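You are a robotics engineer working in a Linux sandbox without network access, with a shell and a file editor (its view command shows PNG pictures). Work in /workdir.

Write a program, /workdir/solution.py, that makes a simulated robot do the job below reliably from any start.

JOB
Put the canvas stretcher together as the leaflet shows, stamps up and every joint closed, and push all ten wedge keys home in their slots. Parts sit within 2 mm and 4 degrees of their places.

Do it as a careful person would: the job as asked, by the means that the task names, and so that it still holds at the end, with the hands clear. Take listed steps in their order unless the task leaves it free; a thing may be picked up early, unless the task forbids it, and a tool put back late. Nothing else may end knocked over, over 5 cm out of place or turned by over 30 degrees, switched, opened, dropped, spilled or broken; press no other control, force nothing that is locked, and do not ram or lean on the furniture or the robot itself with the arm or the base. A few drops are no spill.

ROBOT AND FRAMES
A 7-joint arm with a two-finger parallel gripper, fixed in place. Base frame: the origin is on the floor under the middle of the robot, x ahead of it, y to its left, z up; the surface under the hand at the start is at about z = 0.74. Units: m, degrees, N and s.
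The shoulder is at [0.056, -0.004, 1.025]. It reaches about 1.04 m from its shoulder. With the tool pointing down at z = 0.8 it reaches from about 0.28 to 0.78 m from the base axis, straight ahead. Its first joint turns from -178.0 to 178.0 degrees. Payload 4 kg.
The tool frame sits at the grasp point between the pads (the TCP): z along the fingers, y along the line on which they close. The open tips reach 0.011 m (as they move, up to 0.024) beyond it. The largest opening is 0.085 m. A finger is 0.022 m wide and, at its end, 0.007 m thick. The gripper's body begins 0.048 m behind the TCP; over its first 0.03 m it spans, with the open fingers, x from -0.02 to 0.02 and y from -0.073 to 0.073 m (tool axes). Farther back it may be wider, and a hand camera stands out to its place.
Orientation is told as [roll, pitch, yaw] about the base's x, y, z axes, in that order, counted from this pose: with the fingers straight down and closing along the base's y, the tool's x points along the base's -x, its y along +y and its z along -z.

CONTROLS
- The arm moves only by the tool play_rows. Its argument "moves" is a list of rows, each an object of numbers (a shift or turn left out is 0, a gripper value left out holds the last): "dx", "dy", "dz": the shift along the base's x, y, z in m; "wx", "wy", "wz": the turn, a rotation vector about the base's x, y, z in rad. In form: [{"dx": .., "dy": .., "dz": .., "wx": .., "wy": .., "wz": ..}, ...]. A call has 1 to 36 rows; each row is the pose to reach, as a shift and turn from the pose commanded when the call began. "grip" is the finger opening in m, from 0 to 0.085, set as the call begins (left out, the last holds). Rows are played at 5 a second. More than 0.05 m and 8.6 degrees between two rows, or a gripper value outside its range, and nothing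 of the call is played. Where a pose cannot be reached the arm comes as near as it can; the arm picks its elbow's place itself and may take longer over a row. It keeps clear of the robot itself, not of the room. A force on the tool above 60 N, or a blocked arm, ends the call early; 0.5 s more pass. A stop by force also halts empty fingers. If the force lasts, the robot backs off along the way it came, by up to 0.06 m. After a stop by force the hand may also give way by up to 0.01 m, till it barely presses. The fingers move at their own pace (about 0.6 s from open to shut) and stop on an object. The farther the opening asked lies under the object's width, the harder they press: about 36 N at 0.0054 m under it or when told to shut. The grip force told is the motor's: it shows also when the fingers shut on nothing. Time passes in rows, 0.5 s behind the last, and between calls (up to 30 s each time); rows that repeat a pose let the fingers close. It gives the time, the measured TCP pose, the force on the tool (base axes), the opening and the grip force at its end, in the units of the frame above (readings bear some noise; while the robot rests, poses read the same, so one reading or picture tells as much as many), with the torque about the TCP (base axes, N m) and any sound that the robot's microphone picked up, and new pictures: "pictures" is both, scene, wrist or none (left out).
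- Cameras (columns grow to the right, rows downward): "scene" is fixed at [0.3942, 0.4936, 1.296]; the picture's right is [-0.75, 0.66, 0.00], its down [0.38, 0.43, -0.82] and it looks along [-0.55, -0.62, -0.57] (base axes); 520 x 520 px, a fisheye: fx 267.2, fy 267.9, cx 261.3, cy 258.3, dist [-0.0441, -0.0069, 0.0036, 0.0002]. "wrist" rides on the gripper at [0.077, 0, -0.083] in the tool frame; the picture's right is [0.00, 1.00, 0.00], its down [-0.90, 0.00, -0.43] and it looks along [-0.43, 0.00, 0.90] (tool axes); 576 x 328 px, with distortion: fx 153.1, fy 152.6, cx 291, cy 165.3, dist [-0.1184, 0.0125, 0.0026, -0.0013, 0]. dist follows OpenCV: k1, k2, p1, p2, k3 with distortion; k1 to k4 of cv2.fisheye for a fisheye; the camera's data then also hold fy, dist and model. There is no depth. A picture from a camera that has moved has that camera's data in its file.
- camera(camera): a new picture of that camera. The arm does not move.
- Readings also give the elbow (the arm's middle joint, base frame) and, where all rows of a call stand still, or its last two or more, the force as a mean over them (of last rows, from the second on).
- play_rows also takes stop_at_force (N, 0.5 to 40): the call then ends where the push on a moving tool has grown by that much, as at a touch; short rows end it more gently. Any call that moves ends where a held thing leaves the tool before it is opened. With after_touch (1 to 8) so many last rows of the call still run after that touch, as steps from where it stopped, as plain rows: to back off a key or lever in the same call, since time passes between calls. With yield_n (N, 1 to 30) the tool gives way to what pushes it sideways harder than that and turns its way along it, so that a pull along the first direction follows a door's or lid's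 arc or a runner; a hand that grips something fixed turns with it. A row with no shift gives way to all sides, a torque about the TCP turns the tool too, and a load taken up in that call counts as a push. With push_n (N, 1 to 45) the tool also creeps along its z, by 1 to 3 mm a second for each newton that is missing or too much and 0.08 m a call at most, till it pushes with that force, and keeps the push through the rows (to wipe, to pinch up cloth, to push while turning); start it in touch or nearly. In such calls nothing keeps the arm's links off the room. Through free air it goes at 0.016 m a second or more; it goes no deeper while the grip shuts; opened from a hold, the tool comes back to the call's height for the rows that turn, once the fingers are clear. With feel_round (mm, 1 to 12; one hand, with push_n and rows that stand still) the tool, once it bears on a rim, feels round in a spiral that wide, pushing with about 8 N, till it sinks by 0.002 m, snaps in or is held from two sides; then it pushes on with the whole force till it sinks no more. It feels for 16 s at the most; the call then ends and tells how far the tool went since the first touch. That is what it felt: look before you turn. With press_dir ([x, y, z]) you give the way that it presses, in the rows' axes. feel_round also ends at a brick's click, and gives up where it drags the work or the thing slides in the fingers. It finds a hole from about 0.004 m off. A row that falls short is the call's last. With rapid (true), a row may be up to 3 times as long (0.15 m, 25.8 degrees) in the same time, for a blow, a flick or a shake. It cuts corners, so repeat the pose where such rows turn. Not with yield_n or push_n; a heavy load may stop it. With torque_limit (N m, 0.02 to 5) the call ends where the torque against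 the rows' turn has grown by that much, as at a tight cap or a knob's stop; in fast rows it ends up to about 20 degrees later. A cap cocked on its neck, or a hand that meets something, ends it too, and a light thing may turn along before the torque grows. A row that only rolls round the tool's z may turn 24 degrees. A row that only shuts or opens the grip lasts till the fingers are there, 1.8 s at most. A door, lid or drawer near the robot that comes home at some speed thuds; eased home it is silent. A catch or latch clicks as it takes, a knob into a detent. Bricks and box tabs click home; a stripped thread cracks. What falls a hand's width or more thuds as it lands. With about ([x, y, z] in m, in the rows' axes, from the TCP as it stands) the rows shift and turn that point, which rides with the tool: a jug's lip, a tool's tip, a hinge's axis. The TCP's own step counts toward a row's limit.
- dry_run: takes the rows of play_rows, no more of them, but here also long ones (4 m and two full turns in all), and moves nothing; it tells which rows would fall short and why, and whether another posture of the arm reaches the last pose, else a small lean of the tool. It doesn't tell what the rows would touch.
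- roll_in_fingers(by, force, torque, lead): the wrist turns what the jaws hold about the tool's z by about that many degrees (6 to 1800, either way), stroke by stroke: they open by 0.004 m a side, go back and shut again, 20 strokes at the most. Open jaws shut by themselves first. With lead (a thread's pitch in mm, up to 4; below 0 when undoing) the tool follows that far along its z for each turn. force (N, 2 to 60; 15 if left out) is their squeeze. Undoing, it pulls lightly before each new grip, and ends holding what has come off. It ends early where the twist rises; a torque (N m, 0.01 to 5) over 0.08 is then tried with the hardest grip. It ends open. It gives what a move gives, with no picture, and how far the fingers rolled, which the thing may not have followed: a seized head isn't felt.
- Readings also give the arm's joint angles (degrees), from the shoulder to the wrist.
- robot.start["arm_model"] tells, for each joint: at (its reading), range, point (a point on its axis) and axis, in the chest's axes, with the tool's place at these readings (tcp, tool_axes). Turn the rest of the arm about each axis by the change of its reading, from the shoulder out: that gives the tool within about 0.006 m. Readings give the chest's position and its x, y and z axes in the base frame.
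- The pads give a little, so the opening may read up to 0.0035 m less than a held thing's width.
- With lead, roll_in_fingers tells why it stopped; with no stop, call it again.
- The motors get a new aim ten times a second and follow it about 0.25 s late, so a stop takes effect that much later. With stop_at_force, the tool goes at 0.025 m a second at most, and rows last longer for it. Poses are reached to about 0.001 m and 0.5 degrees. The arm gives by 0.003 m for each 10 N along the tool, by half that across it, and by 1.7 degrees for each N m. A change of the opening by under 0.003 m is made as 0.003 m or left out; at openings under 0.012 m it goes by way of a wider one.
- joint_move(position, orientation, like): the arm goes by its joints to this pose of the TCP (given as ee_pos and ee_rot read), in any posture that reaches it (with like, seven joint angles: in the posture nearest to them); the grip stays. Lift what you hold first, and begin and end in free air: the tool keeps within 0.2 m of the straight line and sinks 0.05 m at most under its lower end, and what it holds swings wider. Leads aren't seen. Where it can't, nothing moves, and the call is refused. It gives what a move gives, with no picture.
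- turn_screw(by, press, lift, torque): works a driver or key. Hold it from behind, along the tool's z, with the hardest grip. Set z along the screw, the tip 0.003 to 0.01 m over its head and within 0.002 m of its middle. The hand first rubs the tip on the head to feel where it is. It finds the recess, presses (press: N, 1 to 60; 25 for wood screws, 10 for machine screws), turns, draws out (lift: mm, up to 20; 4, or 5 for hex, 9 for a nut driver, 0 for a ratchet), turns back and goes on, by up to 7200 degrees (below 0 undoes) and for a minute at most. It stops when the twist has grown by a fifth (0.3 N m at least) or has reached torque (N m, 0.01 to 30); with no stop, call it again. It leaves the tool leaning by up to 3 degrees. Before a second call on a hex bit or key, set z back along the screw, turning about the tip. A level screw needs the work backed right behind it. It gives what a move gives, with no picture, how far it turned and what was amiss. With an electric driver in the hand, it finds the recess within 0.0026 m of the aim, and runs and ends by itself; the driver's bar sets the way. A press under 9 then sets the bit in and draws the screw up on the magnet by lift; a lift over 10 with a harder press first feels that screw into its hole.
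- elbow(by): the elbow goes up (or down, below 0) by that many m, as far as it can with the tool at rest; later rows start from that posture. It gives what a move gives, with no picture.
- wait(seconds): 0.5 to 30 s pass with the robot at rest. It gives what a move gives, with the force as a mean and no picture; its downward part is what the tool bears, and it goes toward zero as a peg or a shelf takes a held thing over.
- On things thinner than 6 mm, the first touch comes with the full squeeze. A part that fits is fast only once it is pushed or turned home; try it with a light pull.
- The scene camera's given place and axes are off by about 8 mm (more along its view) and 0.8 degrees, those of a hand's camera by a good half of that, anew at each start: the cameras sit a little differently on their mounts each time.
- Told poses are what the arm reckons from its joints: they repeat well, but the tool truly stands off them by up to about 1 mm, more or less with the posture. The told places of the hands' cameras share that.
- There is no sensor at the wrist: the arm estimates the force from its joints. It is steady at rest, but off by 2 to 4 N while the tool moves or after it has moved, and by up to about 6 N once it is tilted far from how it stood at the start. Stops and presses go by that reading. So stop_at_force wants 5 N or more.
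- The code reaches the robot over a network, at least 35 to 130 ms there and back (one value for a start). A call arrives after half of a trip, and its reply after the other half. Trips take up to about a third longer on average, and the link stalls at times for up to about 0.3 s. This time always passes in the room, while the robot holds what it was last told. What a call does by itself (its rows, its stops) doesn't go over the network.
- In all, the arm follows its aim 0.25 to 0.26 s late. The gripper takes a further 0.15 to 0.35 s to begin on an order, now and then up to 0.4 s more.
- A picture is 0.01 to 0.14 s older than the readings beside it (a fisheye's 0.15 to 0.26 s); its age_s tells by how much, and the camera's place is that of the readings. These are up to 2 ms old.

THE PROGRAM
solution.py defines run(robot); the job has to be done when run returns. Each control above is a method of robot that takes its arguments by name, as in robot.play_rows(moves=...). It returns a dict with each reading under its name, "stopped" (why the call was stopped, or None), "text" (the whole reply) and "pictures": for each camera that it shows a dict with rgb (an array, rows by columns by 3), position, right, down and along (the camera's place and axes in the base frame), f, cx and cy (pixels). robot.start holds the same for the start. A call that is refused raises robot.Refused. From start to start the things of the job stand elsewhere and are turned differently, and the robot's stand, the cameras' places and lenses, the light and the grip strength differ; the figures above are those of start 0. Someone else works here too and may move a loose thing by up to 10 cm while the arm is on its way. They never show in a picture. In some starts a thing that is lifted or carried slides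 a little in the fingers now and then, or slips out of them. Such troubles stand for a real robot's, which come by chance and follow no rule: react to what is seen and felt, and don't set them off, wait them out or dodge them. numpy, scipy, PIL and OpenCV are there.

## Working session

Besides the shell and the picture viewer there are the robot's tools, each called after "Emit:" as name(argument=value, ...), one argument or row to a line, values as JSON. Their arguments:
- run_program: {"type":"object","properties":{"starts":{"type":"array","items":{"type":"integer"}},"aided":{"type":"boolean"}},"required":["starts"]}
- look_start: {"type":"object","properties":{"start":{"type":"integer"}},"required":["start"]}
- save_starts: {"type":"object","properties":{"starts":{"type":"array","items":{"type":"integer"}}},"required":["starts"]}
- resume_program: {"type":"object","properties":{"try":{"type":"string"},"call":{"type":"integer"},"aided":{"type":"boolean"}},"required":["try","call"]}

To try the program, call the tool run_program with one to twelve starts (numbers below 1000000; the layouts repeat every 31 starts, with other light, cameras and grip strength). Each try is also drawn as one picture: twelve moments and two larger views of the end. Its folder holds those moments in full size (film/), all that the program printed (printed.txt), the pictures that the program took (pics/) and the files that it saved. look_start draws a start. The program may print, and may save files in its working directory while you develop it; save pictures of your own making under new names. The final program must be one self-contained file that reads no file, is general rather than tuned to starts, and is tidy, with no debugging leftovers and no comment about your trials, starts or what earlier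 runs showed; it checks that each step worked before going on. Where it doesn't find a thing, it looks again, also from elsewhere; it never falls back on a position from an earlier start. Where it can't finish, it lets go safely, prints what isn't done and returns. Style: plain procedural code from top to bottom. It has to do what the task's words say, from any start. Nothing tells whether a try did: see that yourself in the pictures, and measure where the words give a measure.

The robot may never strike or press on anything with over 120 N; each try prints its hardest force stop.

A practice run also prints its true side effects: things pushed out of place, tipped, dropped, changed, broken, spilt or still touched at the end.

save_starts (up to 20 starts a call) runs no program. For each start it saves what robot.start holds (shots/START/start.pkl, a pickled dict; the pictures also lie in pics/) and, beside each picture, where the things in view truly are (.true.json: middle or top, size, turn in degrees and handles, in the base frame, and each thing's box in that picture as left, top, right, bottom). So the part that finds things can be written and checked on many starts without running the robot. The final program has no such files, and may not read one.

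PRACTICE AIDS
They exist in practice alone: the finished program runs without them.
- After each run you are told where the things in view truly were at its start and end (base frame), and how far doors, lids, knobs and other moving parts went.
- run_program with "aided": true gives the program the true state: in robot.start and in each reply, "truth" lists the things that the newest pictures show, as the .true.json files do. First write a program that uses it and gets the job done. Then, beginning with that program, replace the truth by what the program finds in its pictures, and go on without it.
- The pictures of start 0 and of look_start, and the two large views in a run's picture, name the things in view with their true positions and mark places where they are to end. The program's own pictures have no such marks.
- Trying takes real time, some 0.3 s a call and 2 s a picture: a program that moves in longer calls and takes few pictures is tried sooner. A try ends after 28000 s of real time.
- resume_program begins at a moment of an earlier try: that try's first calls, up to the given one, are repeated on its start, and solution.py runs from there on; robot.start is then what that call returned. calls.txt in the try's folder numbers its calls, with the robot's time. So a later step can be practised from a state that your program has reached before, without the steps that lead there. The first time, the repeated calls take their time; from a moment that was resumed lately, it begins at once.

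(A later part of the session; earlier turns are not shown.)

```bash
cd /workdir && cat src/c_motion.py src/d_job.py
```

```text
# ---------------------------------------------------------------- the arm

def tcp():
    return np.array(now['ee_pos'], float)


def tool():
    return Rotation.from_euler('xyz', now['ee_rot'], degrees=True).as_matrix() @ np.diag([-1.0, 1.0, -1.0])


def orient(heading, lean=(0.0, 0.0)):
    """Tool axes with the camera's side at this heading and the fingers leaning (forward, left)."""
    return (Rotation.from_rotvec([0, 0, heading]) * Rotation.from_rotvec([lean[1], -lean[0], 0])).as_matrix() @ DOWN


def heading_and_lean(axes):
    turn = Rotation.from_matrix(axes @ DOWN)
    heading = wrap(2 * np.arctan2(*turn.as_quat()[2:]))
    swing = (Rotation.from_rotvec([0, 0, -heading]) * turn).as_rotvec()
    return heading, np.array([-swing[1], swing[0]])


def azimuth(point):
    return np.arctan2(point[1] - SHOULDER[1], point[0] - SHOULDER[0])


def radius(point):
    return np.hypot(point[0] - SHOULDER[0], point[1] - SHOULDER[1])


def finger_reach(opening):
    """How far the fingertips stand beyond the TCP."""
    return np.sqrt(0.056 ** 2 - (opening / 2 - 0.006) ** 2) - 0.0329


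def strain(point, axes):
    """Zero for an easy pose. From about 1 on it is out of reach, awkward or too near the leaflet."""
    wrist = point - HAND * axes[:, 2]
    arm = wrist - SHOULDER
    span = np.linalg.norm(arm)
    total = max(0, span - 0.70) / 0.026 + max(0, 0.28 - span) / 0.028 + max(0, 0.22 - radius(wrist)) / 0.04
    span = np.clip(span, 0.2, 0.73)
    slope = np.arctan2(arm[2], radius(wrist)) - np.arccos((span ** 2 + FOREARM ** 2 - UPPER_ARM ** 2) / (2 * span * FOREARM))
    out = unit(azimuth(wrist))
    bend = axes[:, 2] @ (np.sin(slope) * out - np.cos(slope) * UP)
    sideways = abs(axes[:, 2] @ np.cross(UP, out))
    total += max(0, 0.25 - (np.hypot(bend, sideways) if bend > 0 else sideways + 2 * bend)) / 0.15
    if 'leaflet' in world:
        left, right, front = world['leaflet']
        hand = np.array([(0.095, 0.04, -0.075), (0.095, -0.04, -0.075), (0, 0.065, -0.05), (0, -0.065, -0.05),
                         (0, 0.05, -0.2), (0, -0.05, -0.2), (0.05, 0, -0.2)]) @ axes.T + point
        x, y, z = put(inverse(world['bench']), hand).T
        gap = np.max([left - x, x - right, front + 0.45 * (z - TABLE) - y, z - TABLE - 0.27], 0).min()
        total += max(0, 0.015 - gap) / 0.015
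    return total


def play(robot, shifts, turns=None, **options):
    turns = np.zeros((len(shifts), 3)) if turns is None else turns
    rows = [dict(zip(('dx', 'dy', 'dz', 'wx', 'wy', 'wz'), map(float, [*d, *w]))) for d, w in zip(shifts, turns)]
    now.update(robot.play_rows(moves=rows, **options))
    if now['stopped'] and 'stop_at_force' not in options:
        print('  stopped:', now['stopped'])


def shift(robot, by, axes=None, step=0.03, **options):
    """Move in a straight line, and turn a little to the given axes. Tells how far the tool really went."""
    before = tcp()
    turn = np.zeros(3) if axes is None else Rotation.from_matrix(axes @ tool().T).as_rotvec()
    count = int(max(1, np.ceil(np.linalg.norm(by) / step), np.ceil(np.linalg.norm(turn) / 0.08)))
    share = np.arange(1, count + 1)[:, None] / count
    play(robot, share * by, share * turn, **options)
    return tcp() - before


def move(robot, point, axes=None, **options):
    shift(robot, point - tcp(), axes, **options)


def settle(robot, point, axes, within=0.0006):
    for _ in range(3):
        if np.linalg.norm(point - tcp()) < within and Rotation.from_matrix(axes @ tool().T).magnitude() < 0.009:
            return
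        move(robot, point, axes)


def grip(robot, opening):
    play(robot, np.zeros((4, 3)), grip=float(opening))


def feel(robot, by, force=5, step=0.008):
    """Move slowly until something resists. Tells whether it did."""
    shift(robot, by, step=step, stop_at_force=force)
    return bool(now['stopped'])


def route(start, end, clear_of):
    """Points of a way from start to end that stays clear_of in front of the fence and off the robot."""
    corners = [start, end]
    if 'bench' in world:
        a, b = put(inverse(world['bench']), corners)
        if apart(a, b) > 0.12 or clear_of > 0.1:
            corners = [start, *put(world['bench'], [(p[0], min(p[1], -clear_of), p[2]) for p in (a, b)]), end]
    return np.array(corners if len(corners) == 4 else [start, start, end, end])


def travel(robot, point, axes, clear_of=0.06, speed=0.044, about=np.zeros(3), **options):
    """A long move above the things on the table. All turning is done on the middle leg of the way.

    The route is that of the point about, given in the tool's axes."""
    start, start_axes = tcp(), tool()
    (heading, lean), (end_heading, end_lean) = heading_and_lean(start_axes), heading_and_lean(axes)
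    swing = wrap(azimuth(point - HAND * axes[:, 2]) - azimuth(start - HAND * start_axes[:, 2]))
    joint = np.radians(now['joint angles'][6])
    turn = min((wrap(end_heading - heading) + k * 2 * np.pi for k in (0, -1, 1)),
               key=lambda t: max(abs(joint + t - swing), 3.3) + 0.01 * abs(t))
    corners = route(start + start_axes @ about, point + axes @ about, clear_of if abs(turn) > 0.1 else min(clear_of, 0.1))
    nearest = min(radius(corners[0]), radius(corners[3]), 0.33)
    poses = []
    for leg in range(3):
        a, b = corners[leg], corners[leg + 1]
        size = np.linalg.norm(b - a) / speed
        if leg == 1:
            size += max(0.01, np.hypot(turn, np.linalg.norm(end_lean - lean)) / (3.1 * speed) - 0.5 * size)
        for t in np.linspace(0, 1, int(np.ceil(size)) + 1)[1:]:
            done = (0, t, 1)[leg]
            r = orient(heading + turn * done, lean + (end_lean - lean) * done)
            p = a + (b - a) * t
            p = p + unit(azimuth(p)) * max(0, nearest - radius(p))
            poses.append((p - r @ about, r))
    rows, last = [], (start, start_axes)
    for p, r in poses:
        delta = Rotation.from_matrix(r @ last[1].T).as_rotvec()
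        count = int(max(1, np.ceil(np.linalg.norm(p - last[0]) / 0.048), np.ceil(np.linalg.norm(delta) / 0.145)))
        rows += [(last[0] + (p - last[0]) * i / count, Rotation.from_rotvec(delta * i / count).as_matrix() @ last[1])
                 for i in range(1, count + 1)]
        last = (p, r)
    origin = (start, start_axes)
    while rows:
        count = 1
        while count < min(36, len(rows)) and Rotation.from_matrix(rows[count][1] @ origin[1].T).magnitude() < 3.0:
            count += 1
        chunk, rows = rows[:count], rows[count:]
        play(robot, [p - origin[0] for p, _ in chunk],
             [Rotation.from_matrix(r @ origin[1].T).as_rotvec() for _, r in chunk], **options)
        origin = chunk[-1]
        if now['stopped']:
            return False
    return True


def straighten(robot, point, axes):
    """Go by the joints to a high pose, with the elbow up and the wrist not wound round."""
    angles = Rotation.from_matrix(axes @ np.diag([-1.0, 1.0, -1.0])).as_euler('xyz', degrees=True)
    try:
        now.update(robot.joint_move(position=[float(x) for x in point], orientation=[float(x) for x in angles],
                                    like=[float(np.degrees(azimuth(point))), 15, 0, 90, 0, 75, 0]))
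    except robot.Refused:
        travel(robot, point, axes)


def rise(robot, height=0.815):
    if tcp()[2] < height - 0.002:
        shift(robot, UP * (height - tcp()[2]))


def picture(robot):
    return make_view(robot.camera(camera='wrist')['pictures']['wrist'])


def look_at(robot, point, height, headings):
    """Take a picture of a point from about that height, with the camera's side near one of the headings if it can.

    The camera is held a little askew, because an edge along a row of pixels cannot be measured finely."""
    options = []
    for extra, heading in [(0.02 * i, h + 0.1) for i, h in enumerate(headings)] + [(0.8, azimuth(point))]:
        for forward in (0, 0.15, 0.3, 0.45, 0.6, -0.15):
            for up in (0, 0.04, 0.08):
                axes = orient(heading, (forward, 0))
                place = np.array([*point[:2], BAR_TOP]) - axes[:, 2] * (height + up) - axes @ CAMERA
                cost = extra + 2 * abs(forward) + 4 * up + 2 * strain(place, axes) + wound(place, heading)
                options.append((cost + 50 * max(0, 0.812 - place[2]), place, axes))
    _, place, axes = min(options, key=lambda option: option[0])
    rise(robot)
    if not travel(robot, place, axes):
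        recover(robot)
        travel(robot, place, axes)
    return picture(robot)


def wound(point, heading):
    """A small cost for a heading that winds the wrist to near its end."""
    return 0.3 * max(0, abs(wrap(heading - azimuth(point))) - 1.6)


def recover(robot):
    """Get back into an easy posture high over the table."""
    rise(robot, 0.9)
    heading = np.clip(wrap(azimuth(tcp()) - world['bench'][2] - QUARTER), -0.8, 0.8) + world['bench'][2] + QUARTER
    straighten(robot, np.array([SHOULDER[0], SHOULDER[1], 1.0]) + 0.42 * unit(heading), orient(heading))


# ---------------------------------------------------------------- where things are

def high_view(robot, heading, distance, lean):
    straighten(robot, np.array([SHOULDER[0], SHOULDER[1], 1.07]) + distance * unit(heading), orient(heading, (lean, 0)))
    return picture(robot)


def search_fence(robot):
    views = []
    for distance, lean in ((0.42, 0.2), (0.48, 0.35)):
        for pair in ((-30, 15), (55, -70), (-110, 100)):
            views += [high_view(robot, np.radians(heading), distance, lean) for heading in pair]
            if note_fence(views, 0.45):
                return
    raise RuntimeError('the fence was not found')


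def survey(robot):
    """Pictures of the whole table."""
    rise(robot, 0.9)
    ahead = world['bench'][2] + QUARTER
    views = [high_view(robot, ahead + np.radians(side), 0.32, 0.0) for side in (-60, -20, 20, 60)]
    views += [high_view(robot, ahead + np.radians(side), 0.53, 0.33) for side in (50, 17, -17, -50)]
    return views + [look_at(robot, on_bench((0.175, -0.125, 0)), 0.3, [ahead])] if world['filled'] else views


def take_stock(views):
    """Note the loose bars and keys that the pictures of the whole table show."""
    middle, size = on_bench((np.mean(TABLE_X), np.mean(TABLE_Y), 0)), (1.45, 0.75)
    placed = list(world['placed'].values())
    bars = [bar for bar in find_bars(views, middle, size)
            if all(part_distance(p, spine(bar['kind'], bar['pose'])).min() > 0 for p in placed)]
    world['bars'] = []
    for kind, count in (('long', 2), ('short', 2), ('cross', 1)):
        count -= sum(p['kind'] == kind for p in placed)
        world['bars'] += [bar for bar in bars if bar['kind'] == kind][:count]
    keys = [key for key in find_keys(views, middle, size, 0.002, REST_TOP + KEY_THICK, world['filled']) if key['score'] > 0.4]
    keys.sort(key=lambda key: times_in_vain(key) - key['score'])
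    world['keys'] = keys[:len(SLOTS) - len(world['filled'])]
    return len(world['bars']) + len(placed) == len(PLACES) and len(world['keys']) + len(world['filled']) == len(SLOTS)


def calibrate(robot, far_views):
    """Find the hand camera's true place by looking at the bars from several places and sides."""
    centre = on_bench((0.175, -0.15, 0))
    for bar in sorted(world['bars'], key=lambda b: apart(b['pose'], centre)):
        ahead = azimuth(bar['pose'])
        views = [look_at(robot, bar['pose'] + aside * unit(ahead + np.radians(turn) + QUARTER), height, [ahead + np.radians(turn)])
                 for turn, height, aside in ((-125, 0.16, 0.05), (-75, 0.26, -0.05), (-25, 0.16, 0.06),
                                             (25, 0.26, -0.06), (75, 0.16, 0.05), (125, 0.22, -0.05))]
        world['mount'] = np.zeros(7)
        count, error = fit_mount(far_views + views, [dict(b) for b in world['bars'] if b['score'] > 0.5])
        print('camera mount', np.round(world['mount'], 4), count, round(error, 2))
        if count > 800 and error < 0.3 and np.abs(world['mount'][3:6]).max() < 0.035:
            return
    raise RuntimeError('the hand camera could not be calibrated')


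def see_fence(robot):
    """Measure the fence from above, by those of its edges that no bar lies against."""
    view = look_at(robot, on_bench(PLACES['far']), 0.24, [world['bench'][2] + QUARTER])
    shape = fence_edges()
    for reaches in ((10, 6), (4, 2)):
        clear = np.min([part_distance(bar, put(world['bench'], shape[:, :2])) for bar in world['bars']], 0) > 0.013
        pose, share = fit([view], world['bench'], shape[clear], BLUISH, reaches, oblique=1)
        print('  fence', np.round(relative(world['bench'], pose) * (1000, 1000, 57.3), 1), round(share, 2))
        if share > 0.4:
            world['bench'] = pose


def see_bar(robot, bar):
    """Look at a loose bar from above and note its pose and its slotted side. Follows it if it has been moved."""
    kind = bar['kind']
    others = [p for p in world['bars'] + list(world['placed'].values()) if p is not bar]
    low = height = {'long': 0.24, 'short': 0.2, 'cross': 0.2}[kind]
    for attempt in range(5):
        pose = bar['pose']
        view = look_at(robot, pose, height, [pose[2] + QUARTER, pose[2] - QUARTER])
        found = [b for b in find_bars([view], pose, (LENGTH[kind] + 0.3, 0.45)) if b['kind'] == kind and b['score'] > 0.5
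                 and all(p['kind'] != kind or apart(p['pose'], b['pose']) > 0.025 for p in others)]
        if not found:
            if height > low:
                return False
            height = 0.4
            continue
        seen = min(found, key=lambda b: apart(b['pose'], pose))['pose']
        seen, share = fit([view], seen, bar_edges(kind), BRIGHT)
        side = stamp_side(view, seen) if kind != 'cross' else np.cos(seen[2] - pose[2])
        bar['pose'] = compose(seen, (0, 0, np.pi * (side < 0)))
        close = apart(seen, pose) < 0.025 and abs(np.sin(seen[2] - pose[2])) < 0.2 and (height <= low or attempt > 2)
        print(f'  {kind} bar at', np.round(bar['pose'], 4), f'edges {share:.2f} stamp {side:.2f}')
        if close and share > 0.5 and (abs(side) > 0.12 or kind == 'cross'):
            return True
        height = low - 0.01 * attempt
    return False


def track_bar(robot, bar):
    """As see_bar, but searches the whole table for a bar that is gone."""
    for _ in range(3):
        if see_bar(robot, bar):
            return
        old = world['bars']
        take_stock(survey(robot))
        for known in sorted(old, key=lambda b: b is bar):
            same = [b for b in world['bars'] if b['kind'] == known['kind']]
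            if same:
                seen = min(same, key=lambda b: apart(b['pose'], known['pose']))
                world['bars'] = [b for b in world['bars'] if b is not seen]
                known['pose'] = compose(seen['pose'], (0, 0, np.pi * (np.cos(seen['pose'][2] - known['pose'][2]) < 0)))
        world['bars'] = old
    raise RuntimeError(f'a {bar["kind"]} bar was not found')


# ---------------------------------------------------------------- carrying bars
< truncated lines 320-454 >
... in bar['pose'][2] + np.radians(np.arange(-90, 90, 15)):
        points = centres[:, None] + spine(kind, (0, 0, angle))
        x, y = np.moveaxis(put(inverse(world['bench']), points), -1, 0)
        room = np.min([obstacle_distance(points, bar), fence_distance(points),
                       box_distance(on_bench((0.178, -0.14, 0)), 0.37, 0.32, points),
                       np.max([left - x, x - right, front - y], 0) - 0.03,
                       x - TABLE_X[0], TABLE_X[1] - x, y - TABLE_Y[0] + 0.005], 0).min(1) - WIDTH[kind] / 2
        cost = (np.linalg.norm(centres - bar['pose'][:2], axis=1) + 0.05 * abs(angle - bar['pose'][2])
                + 25 * np.maximum(0, 0.035 - room) + 2 * np.maximum(0, distance - 0.6))
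        found += [(cost[i], np.array([*centres[i], angle])) for i in np.argsort(cost)[:4] if room[i] > 0.012]
    return [pose for _, pose in sorted(found, key=lambda f: f[0])]


def park(robot, bar):
    """Lay a bar aside, within easy reach."""
    for _ in range(4):
        track_bar(robot, bar)
        options = []
        for goal in free_places(bar)[:16]:
            options.append((*carrying_hold(bar, goal), goal))
            if options[-1][1] < 0.9:
                break
        if not options:
            break
        _, _, hold, goal = min(options, key=lambda option: option[1])
        print(f'laying a {bar["kind"]} bar aside')
        if carry_bar(robot, bar, goal, hold):
            return
    raise RuntimeError(f'a {bar["kind"]} bar could not be laid aside')


def ready_pose(name):
    """Where a bar is laid before it is slid into its place, in the bench frame."""
    return np.array(PLACES[name]) + {'far': (0.022, -0.02, 0), 'left': (0.02, -0.055, 0), 'right': (0.003, -0.055, 0),
                                     'middle': (0.002, -0.035, 0), 'near': (0.002, -0.053, 0)}[name]


def in_the_way(bar, name):
    lane = np.vstack([spine(bar['kind'], on_bench(pose)) for pose in (PLACES[name], ready_pose(name))])
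    return [other for other in world['bars']
            if other is not bar and part_distance(other, lane).min() < WIDTH[bar['kind']] / 2 + 0.017]


def bring(robot, bar, name):
    """Get a bar to lie ready in front of its place, the right way round."""
    ready = on_bench(ready_pose(name))
    for _ in range(8):
        for other in in_the_way(bar, name):
            park(robot, other)
        track_bar(robot, bar)
        if bar['kind'] == 'cross' and np.cos(bar['pose'][2] - ready[2]) < 0:
            bar['pose'] = compose(bar['pose'], (0, 0, np.pi))
        x, y, angle = relative(world['bench'], bar['pose']) - ready_pose(name)
        if name == 'far' and np.hypot(x, y) < 0.05 and abs(wrap(angle)) < 0.1:
            return
        if abs(x) < 0.012 and -0.02 < y < 0.008 and abs(wrap(angle)) < 0.06:
            return
        goals = [ready] + [compose(ready, (0, 0, np.pi))] * (bar['kind'] == 'cross')
        _, worst, hold, goal = min(((*carrying_hold(bar, goal), goal) for goal in goals), key=lambda option: option[0])
        if worst > 0.9 and radius(bar['pose']) > 0.68 or hold[2][1]:
            park(robot, bar)
        else:
            carry_bar(robot, bar, goal, hold)
    raise RuntimeError(f'the {name} bar could not be laid ready')


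# ---------------------------------------------------------------- joining bars

def bench_axes():
    return unit(world['bench'][2]), unit(world['bench'][2] + QUARTER)


def bench_x(point):
    return put(inverse(world['bench']), point[:2])[0]


def bench_y(point):
    return put(inverse(world['bench']), point[:2])[1]


def held_point(local):
    return tcp() + tool() @ local


def take_for_sliding(robot, bar, name, offsets, height):
    """Grip a bar that lies ready and square it with the bench.

    Returns the tool axes to keep, and the bar's middle in the tool's axes."""
    goal = on_bench(PLACES[name])
    hold = choose_hold(bar, [bar['pose'], goal], height, offsets, turns=(0.0,) if name == 'middle' else (0.0, np.pi))[2]
    if not grasp_bar(robot, bar, hold):
        return None, None
    middle = tool().T @ (np.array([*bar['pose'][:2], TABLE + 0.01]) - tcp()) * (1, 0, 1)
    axes = hold_pose(goal, hold)[1]
    shift(robot, held_point(middle) - tcp() - axes @ middle - UP * 0.001, axes)
    return axes, middle


def slide_to(robot, local, axes, x, y, step=0.01):
    """Slide the held bar on the table until a point of it is at (x, y) of the bench."""
    right, ahead = bench_axes()
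    point = tcp() + axes @ local
    shift(robot, right * (x - bench_x(point)) + ahead * (y - bench_y(point)), axes, step)


def press(robot, direction, distance, force=7):
    """Slide the held bar until it meets something, and bear on the table again."""
    for _ in range(4):
        before = tcp()
        if not feel(robot, direction * distance, force):
            return False
        gone = (tcp() - before) @ direction
        distance = max(0.008, distance - gone)
        shift(robot, -UP * 0.0008)
        if gone < 0.0012:
            break
    return True


def note_placed(bar, name, pose):
    world['bars'] = [b for b in world['bars'] if b is not bar]
    bar['pose'] = pose
    world['placed'][name] = bar


def lay_first_bar(robot, bar):
    """Slide the first long bar into the fence's corner, leaving a little play at its end."""
    right, ahead = bench_axes()
    for _ in range(4):
        bring(robot, bar, 'far')
        axes, middle = take_for_sliding(robot, bar, 'far', (0, 0.03, -0.03, 0.06, -0.06), FENCE_TOP + 0.0025)
        if axes is None:
            continue
        slide_to(robot, middle, axes, 0.178, -0.023)
        press(robot, -right, 0.012)
        shift(robot, right * 0.002)
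        press(robot, ahead, 0.012)
        let_go(robot, 0.05)
        track_bar(robot, bar)
        x, y, angle = relative(on_bench(PLACES['far']), bar['pose'])
        print(f'first long bar: {1000 * x:.1f} and {1000 * y:.1f} mm from the corner, {np.degrees(angle):.2f} degrees')
        if -0.003 < x < 0.005 and abs(y) < 0.003 and abs(angle) < 0.015:
            return note_placed(bar, 'far', bar['pose'])
    raise RuntimeError('the first long bar is not in the corner')


def see_placed(view, name, sides='both', ends=False):
    bar = world['placed'][name]
    pose = bar['pose'] if name == 'far' else sweep(view, bar['pose'], bar_edges(bar['kind'], 'both', False))
    pose, share = fit([view], pose, bar_edges(bar['kind'], sides, ends), BRIGHT, (8, 5, 3, 2) if ends else (5, 3, 2))
    if share > 0.25:
        bar['pose'] = pose if ends else compose(pose, (relative(pose, bar['pose'])[0], 0, 0))
    return share > 0.25


def see_far_bar(robot):
    view = look_at(robot, world['placed']['far']['pose'], 0.19, [world['bench'][2] + QUARTER])
    see_placed(view, 'far', ends=True)
    return world['placed']['far']['pose']


def find_way_in(robot, local, axes, x, face, step=0.0007):
    """Slide a point of the held bar through the mouth of a joint at (x, face), trying to both sides of x."""
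    right, ahead = bench_axes()
    for side in (0, 1, -1, 0, 2, -2, 1, -1, 3, -3, 4, -4):
        lane = x + side * step
        slide_to(robot, local, axes, lane, face - 0.007)
        lag = 0.0
        while lag < 0.003:
            point = held_point(local)
            if bench_y(point) > face + 0.004:
                return True
            free = bench_y(point) < face - 0.0005
            lag += 0.002 - shift(robot, ahead * 0.002 + right * (lane - bench_x(point)) * free, axes if free else None) @ ahead
        print(f'  the tenon missed at {1000 * (lane - x):.1f} mm')
        face = 0.5 * (face + bench_y(held_point(local)))
        shift(robot, -ahead * lag)
    return False


def join_bar(robot, bar, name):
    """Slide a short bar or the crossbar into the first long bar."""
    right, ahead = bench_axes()
    length = LENGTH[bar['kind']]
    for attempt in range(4):
        bring(robot, bar, name)
        far = see_far_bar(robot)
        x = bench_x(far) + PLACES[name][0] - 0.175 + {'left': -0.001, 'right': 0.001, 'middle': 0}[name]
        face = bench_y(far) - 0.02
        forward = np.sign(unit(bar['pose'][2]) @ ahead)
        offsets = (0.04, 0.02) if name == 'middle' else (0, 0.02 * forward, -0.02 * forward)
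        axes, middle = take_for_sliding(robot, bar, name, offsets, FENCE_TOP + 0.0025 if name == 'left' else TABLE + 0.003)
        if axes is None:
            continue
        tip = middle + axes.T @ ahead * length / 2
        entered = find_way_in(robot, tip, axes, x, face)
        if entered:
            press(robot, ahead, (length - BODY) / 2 + 0.004)
        gap = face - BODY / 2 - bench_y(held_point(middle))
        print(f'{name} bar: {1000 * gap:.1f} mm short of its place')
        if entered and gap < 0.0025:
            pose = np.array([*held_point(middle)[:2], on_bench(PLACES[name])[2]])
            let_go(robot, WIDTH[bar['kind']] + 0.01)
            return note_placed(bar, name, pose)
        slide_to(robot, tip, axes, bench_x(held_point(tip)), face - 0.015)
        slide_to(robot, middle, axes, *ready_pose(name)[:2])
        bar['pose'] = np.array([*held_point(middle)[:2], bar['pose'][2]])
        let_go(robot, WIDTH[bar['kind']] + 0.01)
    raise RuntimeError(f'the {name} bar would not go into the long bar')


def near_end_x(name):
    bar = world['placed'][name]
    ends = put(bar['pose'], [(end * LENGTH[bar['kind']] / 2, 0) for end in (-1, 1)])
    return bench_x(min(ends, key=bench_y))


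def close_frame(robot, bar):
    """Slide the second long bar onto the three tenons."""
    right, ahead = bench_axes()
    for attempt in range(4):
        bring(robot, bar, 'near')
        view = look_at(robot, on_bench((0.177, -0.2, 0)), 0.22, [world['bench'][2] + QUARTER, world['bench'][2] - QUARTER])
        for name in ('left', 'right', 'middle'):
            see_placed(view, name, 'both' if name == 'middle' else 'outer')
        bar['pose'] = fit([view], bar['pose'], bar_edges('long'), BRIGHT)[0]
        left_x, middle_x, right_x = [near_end_x(name) for name in ('left', 'middle', 'right')]
        home = bench_y(world['placed']['far']['pose']) - 0.2
        print(f'tenons at {1000 * left_x:.1f}, {1000 * middle_x:.1f} and {1000 * right_x:.1f} mm')
        axes, middle = take_for_sliding(robot, bar, 'near', (-0.045, 0.045, -0.07, 0.07), TABLE + 0.003)
        if axes is None:
            continue
        entered = find_way_in(robot, middle, axes, (left_x + right_x) / 2, home - 0.04, 0.001)
        entered = entered and find_way_in(robot, middle, axes, middle_x, home - 0.018)
        if entered:
            press(robot, ahead, 0.02)
        gap = home - bench_y(held_point(middle))
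        print(f'second long bar: {1000 * gap:.1f} mm short of its place')
        if entered and gap < 0.003:
            pose = np.array([*held_point(middle)[:2], on_bench(PLACES['near'])[2]])
            let_go(robot, 0.05)
            return note_placed(bar, 'near', pose)
        slide_to(robot, middle, axes, bench_x(held_point(middle)), ready_pose('near')[1])
        bar['pose'] = np.array([*held_point(middle)[:2], bar['pose'][2]])
        let_go(robot, 0.05)
    raise RuntimeError('the second long bar would not go onto the tenons')


def push(robot, point, heading, tip_height, start, distance, force):
    """Push at a point with the edge of the shut fingers, from start before it to distance past it at most."""
    direction = unit(heading)
    options = []
    for turn in (0, np.pi):
        for forward in (0, 0.1, -0.1, 0.2, -0.2):
            axes = orient(heading + turn, (forward, 0))
            tips = np.array([*point[:2], tip_height + 0.011 * abs(forward)]) - direction * (0.011 + start)
            place = tips - finger_reach(0) * axes[:, 2]
            options.append((2 * abs(forward) + strain(place, axes) + wound(place, heading + turn), place, axes))
    _, place, axes = min(options, key=lambda option: option[0])
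    rise(robot)
    if not travel(robot, place + UP * (0.805 - place[2]), axes, grip=0.0):
        return recover(robot)
    move(robot, place + UP * (BAR_TOP + 0.005 - tip_height), axes)
    if not feel(robot, place - tcp(), 6):
        feel(robot, direction * (start + distance), force, 0.0015)
        shift(robot, -direction * 0.004)
    rise(robot)


def frame_error():
    """How far the worst bar stands off its place, reckoned from the first one. The outer bars cannot lie too far in."""
    frame = compose(world['placed']['far']['pose'], inverse(PLACES['far']))
    worst = 0.0
    for name, bar in world['placed'].items():
        x, y, angle = relative(compose(frame, PLACES[name]), bar['pose'])
        along, across = abs(x) * (bar['kind'] == 'long'), abs(y) if name == 'middle' else y
        worst = max(worst, along, across + abs(angle) * (LENGTH[bar['kind']] / 2 - 0.02))
    return worst


def see_frame(robot):
    """Measure the five bars from above. Tells whether all were seen."""
    view = look_at(robot, on_bench((0.175, -0.125, 0)), 0.27, [world['bench'][2] + QUARTER])
    seen = [see_placed(view, name, 'both' if name == 'middle' else 'outer', name in ('far', 'near')) for name in PLACES]
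    frame = compose(world['placed']['far']['pose'], inverse(PLACES['far']))
    for name in ('left', 'right', 'middle'):
        bar = world['placed'][name]
        bar['pose'] = compose(bar['pose'], (relative(bar['pose'], compose(frame, PLACES[name]))[0], 0, 0))
    print('  ' + ' '.join(f'{n} {np.round(relative(compose(frame, PLACES[n]), b["pose"]) * (1000, 1000, 57.3), 1)}' for n, b in world['placed'].items()))
    return all(seen)


def tighten(robot):
    """Push the frame together against the fence until every joint is closed."""
    ahead = world['bench'][2] + QUARTER
    for attempt in range(4):
        if frame_error() > 0.003:
            see_frame(robot)
        for name in ('near', 'right', 'near'):
            point = put(world['placed'][name]['pose'], (0, 0.02))
            push(robot, point, ahead if name == 'near' else ahead + QUARTER, TABLE + 0.004, 0.01, 0.025, 10)
        seen = see_frame(robot)
        print(f'frame: the worst bar is {1000 * frame_error():.1f} mm from its place')
        if seen and frame_error() < 0.0015 + 0.0003 * attempt:
            return
    raise RuntimeError('the joints would not close')


def build_frame(robot):
    def effort(bar, name):
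        x, y, angle = relative(on_bench(PLACES[name]), bar['pose'])
        return np.hypot(x, y) + 0.1 * abs(np.sin(angle)) + len(in_the_way(bar, name))

    def loose(kind):
        return [bar for bar in world['bars'] if bar['kind'] == kind]

    lay_first_bar(robot, min(loose('long'), key=lambda bar: effort(bar, 'far')))
    while loose('short'):
        join_bar(robot, *min(((bar, name) for bar in loose('short') for name in ('left', 'right')
                              if name not in world['placed']), key=lambda choice: effort(*choice)))
    join_bar(robot, loose('cross')[0], 'middle')
    close_frame(robot, loose('long')[0])
    tighten(robot)
```

```bash
cd /workdir && cat src/f_run.py src/z_debug.py x_bardrop.py mk.sh off.py ed.py sm.py
```

```text
# ---------------------------------------------------------------- the job

def get_to_know_the_bench(robot):
    search_fence(robot)
    for _ in range(2):
        heading = world['bench'][2]
        views = survey(robot)
        if note_fence(views, 0.6) and abs(wrap(world['bench'][2] - heading)) < 0.2:
            break
    world['leaflet'] = find_leaflet(views)
    take_stock(views)
    calibrate(robot, views)
    note_fence(views, 0.6)
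    world['leaflet'] = find_leaflet(views)
    if not take_stock(views):
        take_stock(views + survey(robot))
    if len(world['bars']) < len(PLACES):
        raise RuntimeError('not all five bars were found')
    see_fence(robot)
    world['rests'] = [key['pose'] for key in world['keys']]
    print('bench', np.round(world['bench'], 4), 'leaflet', np.round(world['leaflet'], 3), len(world['keys']), 'keys')


def keys_stage(robot):
    set_keys(robot, [slot for slot in SLOTS if slot[2] == LOWER])
    if not set_keys(robot, SLOTS):
        raise RuntimeError('not every key is home and square')


def assemble(robot):
    get_to_know_the_bench(robot)
    build_frame(robot)
    keys_stage(robot)


def withdraw(robot):
    """Set down whatever is still held and take the hand well up."""
    if now['grasp_force'] > 10 and now['opening'] > 0.01:
        feel(robot, UP * (TABLE + 0.01 - tcp()[2]))
        let_go(robot, min(0.085, now['opening'] + 0.008))
    rise(robot, 0.95)


def run(robot):
    now.update(robot.start)
    world.clear()
    world.update(mount=np.zeros(7), bars=[], keys=[], rests=[], placed={}, filled=[], vain=[])
    try:
        assemble(robot)
        print('done: the frame is closed and all ten keys are home')
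    except (RuntimeError, robot.Refused) as trouble:
        print(f'not done: {trouble}; {len(world["placed"])} of 5 bars are joined and {len(world["filled"])} of 10 keys are in')
    withdraw(robot)


# ---------------------------------------------------------------- debug
import pickle as _pk, builtins as _b, traceback as _tb, sys as _sys
_log=open('log.txt','w'); _n=[0]
def print(*a):
    s=' '.join(map(str,a)); _log.write(f'## [{_n[0]}] {s}\n'); _log.flush()
class _R:
    def __init__(s,r): s.r=r; s.start=r.start; s.Refused=r.Refused
    def __getattr__(s,name):
        def call(**kw):
            out=getattr(s.r,name)(**kw); _n[0]+=1
            f=_sys._getframe(1); st=[]
            while f and len(st)<5: st.append(f.f_code.co_name); f=f.f_back
            st='<'.join(x for x in st if x not in('play','<listcomp>'))
            if 'ee_pos' in out:
                m=kw.get('moves',[{}])[-1]
                _log.write(f"{_n[0]} {out['clock']} {st} d={np.round([1000*m.get(k,0) for k in('dx','dy','dz')],1).tolist()} {out['ee_pos']} {out['ee_rot']} F{out['contact_force']} op{out['opening']} {[int(j) for j in out['joint angles']]} {(out['stopped'] or '')[:60]} {out.get('sound') or ''}\n")
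            else: _log.write(f'{_n[0]} PIC {st}\n')
            if out.get('truth'):
                _log.write('   T '+' '.join(f"{t['name'][0]}{t['centre']}{t['yaw']:.0f}/{t['tilt']}" for t in out['truth'] if t['name'][:4] in('long','shor','cros','wedg') and np.hypot(*(np.array(t['centre'][:2])-tcp()[:2]))<0.45)+'\n')
            return out
        return call
_run=run
def _wrap(name):
    f=globals()[name]
    def g(*a,**k):
        _pk.dump(world,open(f'w_{_n[0]:04d}_{name}.pkl','wb')); return f(*a,**k)
    globals()[name]=g
for _k in ('build_frame','join_bar','close_frame','tighten','set_keys','set_key'):
    if _k in globals(): _wrap(_k)
def run(robot):
    try: _run(_R(robot))
    except Exception: print(_tb.format_exc()); _b.print(_tb.format_exc())
    _pk.dump(world,open('w_end.pkl','wb')); _log.close()
    _b.print(''.join([l for l in open('log.txt') if l.startswith('##')][-1:]))

_rng = np.random.default_rng(); _play = play; _drops = {}
def play(robot, shifts, turns=None, **options):
    f = _sys._getframe(1)
    if f.f_code.co_name == 'travel' and f.f_back.f_code.co_name == 'carry_bar' and len(shifts) > 5:
        bar = f.f_back.f_locals['bar']
        if _drops.get(id(bar), 0) < 2 and (id(bar) not in _drops or _rng.random() < 0.4):
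            _drops[id(bar)] = _drops.get(id(bar), 0) + 1
            k = int(_rng.integers(1, len(shifts) - 2))
            _play(robot, shifts[:k], turns[:k])
            if now['opening'] < 0.01: return
            base = Rotation.from_rotvec(turns[k - 1]).inv()
            _play(robot, [s - shifts[k - 1] for s in shifts[k:k + 3]], [(Rotation.from_rotvec(w) * base).as_rotvec() for w in turns[k:k + 3]], grip=0.05)
            print('BARDROP', bar['kind'], tcp())
            _play(robot, np.tile(UP * 0.02, (4, 1))); grip(robot, 0); now['stopped'] = 'slip'
            return
    _play(robot, shifts, turns, **options)
def keys_stage(robot): pass
cd /workdir; cat src/a_head.py src/b_vision.py src/c_motion.py src/d_job.py src/e_keys.py src/f_run.py > solution.py
[ "$1" = final ] || cat src/z_debug.py >> solution.py
[ -n "$1" ] && [ "$1" != final ] && cat $1 >> solution.py
python -m pyflakes solution.py 2>/dev/null; python -m py_compile solution.py
import sys,glob,pickle,re
exec(''.join(open(f'src/{n}.py').read() for n in ('a_head','b_vision','c_motion','d_job','e_keys')))
import vis
def pics(run):
    d=glob.glob(f'runs/{run}*')[0]
    L=[(int(l.split()[0]),l.split()[2]) for l in open(d+'/log.txt') if ' PIC ' in l]
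    F=sorted(glob.glob(d+'/pics/*wrist.png'),key=lambda f:int(f.split('/')[-1].split('_')[0]))
    return {n:(fn,f) for (n,fn),f in zip(L,F[-len(L):])}
def V(P,n): return make_view(vis.load(P[n][1]))
def W(run,n):
    d=glob.glob(f'runs/{run}*')[0]
    f=[f for f in sorted(glob.glob(d+'/w_0*.pkl')+glob.glob(d+'/w_1*.pkl')) if int(f.split('/')[-1][2:6])<=n][-1]
    world.clear(); world.update(pickle.load(open(f,'rb')))
def sub(f,a,b,n=1):
    s=open(f).read(); assert a in s,(f,a); open(f,'w').write(s.replace(a,b,n))
def rep(f,name,nxt,new):
    s=open(f).read(); i=s.index('def '+name+'('); j=s.index('def '+nxt+'(',i) if nxt else len(s)
    open(f,'w').write(s[:i]+new.strip('\n')+('\n\n\n' if nxt else '\n')+s[j:])
h,v,m,d,e,r,z=[f'src/{n}.py' for n in ('a_head','b_vision','c_motion','d_job','e_keys','f_run','z_debug')]
import sys,glob,re
for d in sorted(glob.glob(f'runs/{sys.argv[1]}*')):
    print('=====',d)
    L=[l[3:].rstrip() for l in open(d+'/log.txt') if l.startswith('##') or l.startswith('  File') or 'Error' in l]
    out=[]
    for l in L:
        if len(sys.argv)<3:
            m=re.search(r'swing (\S+) mm, edges (\S+)',l)
            if m and abs(float(m[1]))<1.0 and float(m[2])>0.6: continue
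            m=re.search(r'high the key is (\S+) mm in',l)
            if m and (2.3<float(m[1])<6 or float(m[1])>11.5): continue
            m=re.search(r'key (\S+) mm short of home, \S+ mm aside, (\S+) deg',l)
            if m and float(m[1])<1.0 and abs(float(m[2]))<2.5: continue
            m=re.search(r'in the hand: (\S+) and \S+ mm, (\S+) degrees off, edges (\S+)',l)
            if m and abs(float(m[1]))<2.5 and abs(float(m[2]))<3 and float(m[3])>0.7: continue
            m=re.search(r'key at .*0.7487\] shape (\S+) edges (\S+)',l)
            if m and float(m[1])>0.7 and float(m[2])>0.7: continue
            m=re.search(r'bar at .* edges (\S+) stamp (\S+)',l)
            if m and float(m[1])>0.7 and abs(float(m[2]))>0.3: continue
            m=re.search(r'check \[ *\S+ +(\S+) .*\] (\S+) \d+',l)
            if m and abs(float(m[1]))<2 and float(m[2])>0.55: continue
            if re.search(r'\]   far \[',l) or re.search(r'pinched to 6[78]',l): continue
        l=re.sub(r' +',' ',l).replace(' mm short of home,','s').replace(' mm aside,','a').replace(' degrees','').replace('mm high the key is','h').replace('; the commanded pose is now the measured one','').replace(' mm short of its place','s').replace('the worst bar is ','').replace(' mm from its place','')
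        out.append(l[:150])
    print(' | '.join(out))
```

```bash
cd /workdir && sed -n 112,256p src/d_job.py
```

```text
                known['pose'] = compose(seen['pose'], (0, 0, np.pi * (np.cos(seen['pose'][2] - known['pose'][2]) < 0)))
        world['bars'] = old
    raise RuntimeError(f'a {bar["kind"]} bar was not found')


# ---------------------------------------------------------------- carrying bars

def obstacle_distance(points, but=None):
    """Distance from the nearest bar or key, the keys' rests included."""
    bars = [part_distance(p, points) for p in world['bars'] + list(world['placed'].values()) if p is not but]
    keys = [box_distance(key['pose'], 0.048, 0.046, points) for key in world['keys'] if key is not but]
    rests = [box_distance(pose, *REST, points) for pose in world['rests']]
    return np.min(bars + keys + rests + [np.ones(np.shape(points)[:-1])], 0)


def hold_pose(pose, hold):
    """TCP and tool axes that hold a part of this pose. A hold is (offset, turn, lean, opening, tip height)."""
    offset, turn, lean, opening, height = hold
    axes = orient(pose[2] + turn, lean)
    height += 0.011 * abs(axes[2, 0]) + opening / 2 * abs(axes[2, 1])
    middle = (height + max(height, BAR_TOP)) / 2
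    tips = put(pose, (offset, 0, middle)) + axes[:, 2] * (height - middle) / axes[2, 2]
    return tips - finger_reach(opening) * axes[:, 2], axes


def choose_hold(bar, poses, height, offsets, rolls=(0.0,), turns=(0.0, np.pi)):
    """The easiest way to hold a bar at all of the poses, with room for the fingers at the first."""
    width = WIDTH[bar['kind']]
    fingers = np.array([(x, side * (width / 2 + y)) for x in (-0.011, 0, 0.011) for y in (0.004, 0.012) for side in (-1, 1)])
    options = []
    for rank, offset in enumerate(offsets):
        points = put(poses[0], fingers + (offset, 0))
        tips = height if fence_distance(points).min() > 0.004 else max(height, FENCE_TOP + 0.0025)
        base = 0.08 * rank + 20 * (tips - height) + 400 * max(0, 0.003 - obstacle_distance(points, bar).min())
        for turn in turns:
            for forward in (0, 0.12, 0.24, 0.36, 0.48, 0.6, -0.12, -0.24):
                for left in rolls:
                    hold = (offset, turn, (forward, left), width, tips)
                    places = [hold_pose(pose, hold) for pose in poses]
                    worst = max(strain(p + UP * up, axes) for p, axes in places for up in (0, 0.035))
                    cost = (base + 1.5 * abs(forward) + 5 * abs(left) + 1.5 * worst + 10 * max(0, worst - 0.9)
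                            + max(wound(p, pose[2] + turn) for (p, _), pose in zip(places, poses)))
                    options.append((cost, worst, hold))
    return min(options, key=lambda option: option[0])


def still_there(robot, bar):
    """Check from right above a bar that its edges are where they were."""
    view, shape = picture(robot), bar_edges(bar['kind'])
    shape = shape[in_sight(view, project(view, put(bar['pose'], shape[:, :3])))]
    if len(shape) < 10:
        return True
    pose, share = fit([view], bar['pose'], shape, BRIGHT, (5, 3))
    print('  check', np.round(relative(bar['pose'], pose) * (1000, 1000, 57.3), 1), round(share, 2), len(shape))
    return share > 0.35 and abs(relative(bar['pose'], pose)[1]) < 0.003


def grasp_bar(robot, bar, hold):
    """Go down on a bar and shut the fingers. Tells whether they hold it."""
    point, axes = hold_pose(bar['pose'], hold)
    width = hold[3]
    down = axes[:, 2] / -axes[2, 2]
    opening = width + 0.011 + 0.03 * abs(hold[2][1])
    if not travel(robot, point - down * (0.805 - point[2]), axes, grip=float(opening)):
        recover(robot)
        return False
    if not still_there(robot, bar):
        print('  the bar has been moved')
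        return False
    move(robot, point - down * (BAR_TOP + 0.005 - hold[4]), axes)
    if not feel(robot, point - tcp(), 7):
        grip(robot, 0)
        if -0.004 < now['opening'] - width < 0.002 + 0.02 * abs(hold[2][1]):
            return True
    print('  the bar is not between the fingers')
    let_go(robot, opening)
    return False


def let_go(robot, opening):
    grip(robot, opening)
    axes = tool()
    shift(robot, axes[:, 2] / axes[2, 2] * 0.03)
    rise(robot)


def holding(width):
    return now['opening'] > width - 0.005


def empty():
    return now['opening'] < 0.002


def carry_bar(robot, bar, goal, hold):
    """Lift a bar, carry it low over the others and lay it down. Tells whether it got there."""
    if not grasp_bar(robot, bar, hold):
        return False
    width, start = hold[3], bar['pose']
    point, axes = hold_pose(goal, hold)
    about = axes.T @ (np.array([*goal[:2], point[2]]) - point)
    shift(robot, UP * 0.04, step=0.015)
    arrived = holding(width) and travel(robot, point + UP * 0.04, axes, LENGTH[bar['kind']] / 2 + 0.005, 0.03, about)
    if arrived and holding(width):
        move(robot, point + UP * 0.024, axes)
    if not holding(width):
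        print('  the bar has slipped out')
        bar['pose'] = np.array([*(tcp() + tool() @ about)[:2], heading_and_lean(tool())[0] - hold[1]])
        rise(robot, 0.85)
        return False
    if not arrived or feel(robot, -UP * 0.034) and tcp()[2] > point[2] + 0.009:
        print('  the bar cannot be laid down there')
        point, axes = hold_pose(start, hold)
        move(robot, np.array([*tcp()[:2], point[2] + 0.04]))
        travel(robot, point + UP * 0.04, axes, LENGTH[bar['kind']] / 2 + 0.005, 0.03, about)
        feel(robot, -UP * 0.05)
        let_go(robot, width + 0.012)
        return False
    bar['pose'] = np.array(goal, float)
    let_go(robot, width + 0.011 + 0.03 * abs(hold[2][1]))
    return True


def carrying_hold(bar, goal):
    offsets = (0, 0.02, -0.02, 0.04, -0.04) + (0.06, -0.06) * (bar['kind'] == 'long')
    best = choose_hold(bar, [bar['pose'], goal], TABLE + 0.003, offsets)
    if best[1] > 0.9:
        best = choose_hold(bar, [bar['pose'], goal], TABLE + 0.003, offsets, (0, 0.1, -0.1, 0.2, -0.2, 0.3, -0.3))
    return best


def free_places(bar):
    """Poses where a bar is out of the way and easy to reach, the best first."""
    kind = bar['kind']
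    grid = np.stack(np.meshgrid(np.arange(*TABLE_X, 0.015), np.arange(*TABLE_Y, 0.015)), -1).reshape(-1, 2)
    centres = put(world['bench'], grid)
    distance = np.linalg.norm(centres - SHOULDER[:2], axis=1)
    centres, distance = centres[(distance > 0.31) & (distance < 0.68)], distance[(distance > 0.31) & (distance < 0.68)]
    left, right, front = world['leaflet']
    found = []
    for angle in bar['pose'][2] + np.radians(np.arange(-90, 90, 15)):
        points = centres[:, None] + spine(kind, (0, 0, angle))
        x, y = np.moveaxis(put(inverse(world['bench']), points), -1, 0)
        room = np.min([obstacle_distance(points, bar), fence_distance(points),
                       box_distance(on_bench((0.178, -0.14, 0)), 0.37, 0.32, points),
```

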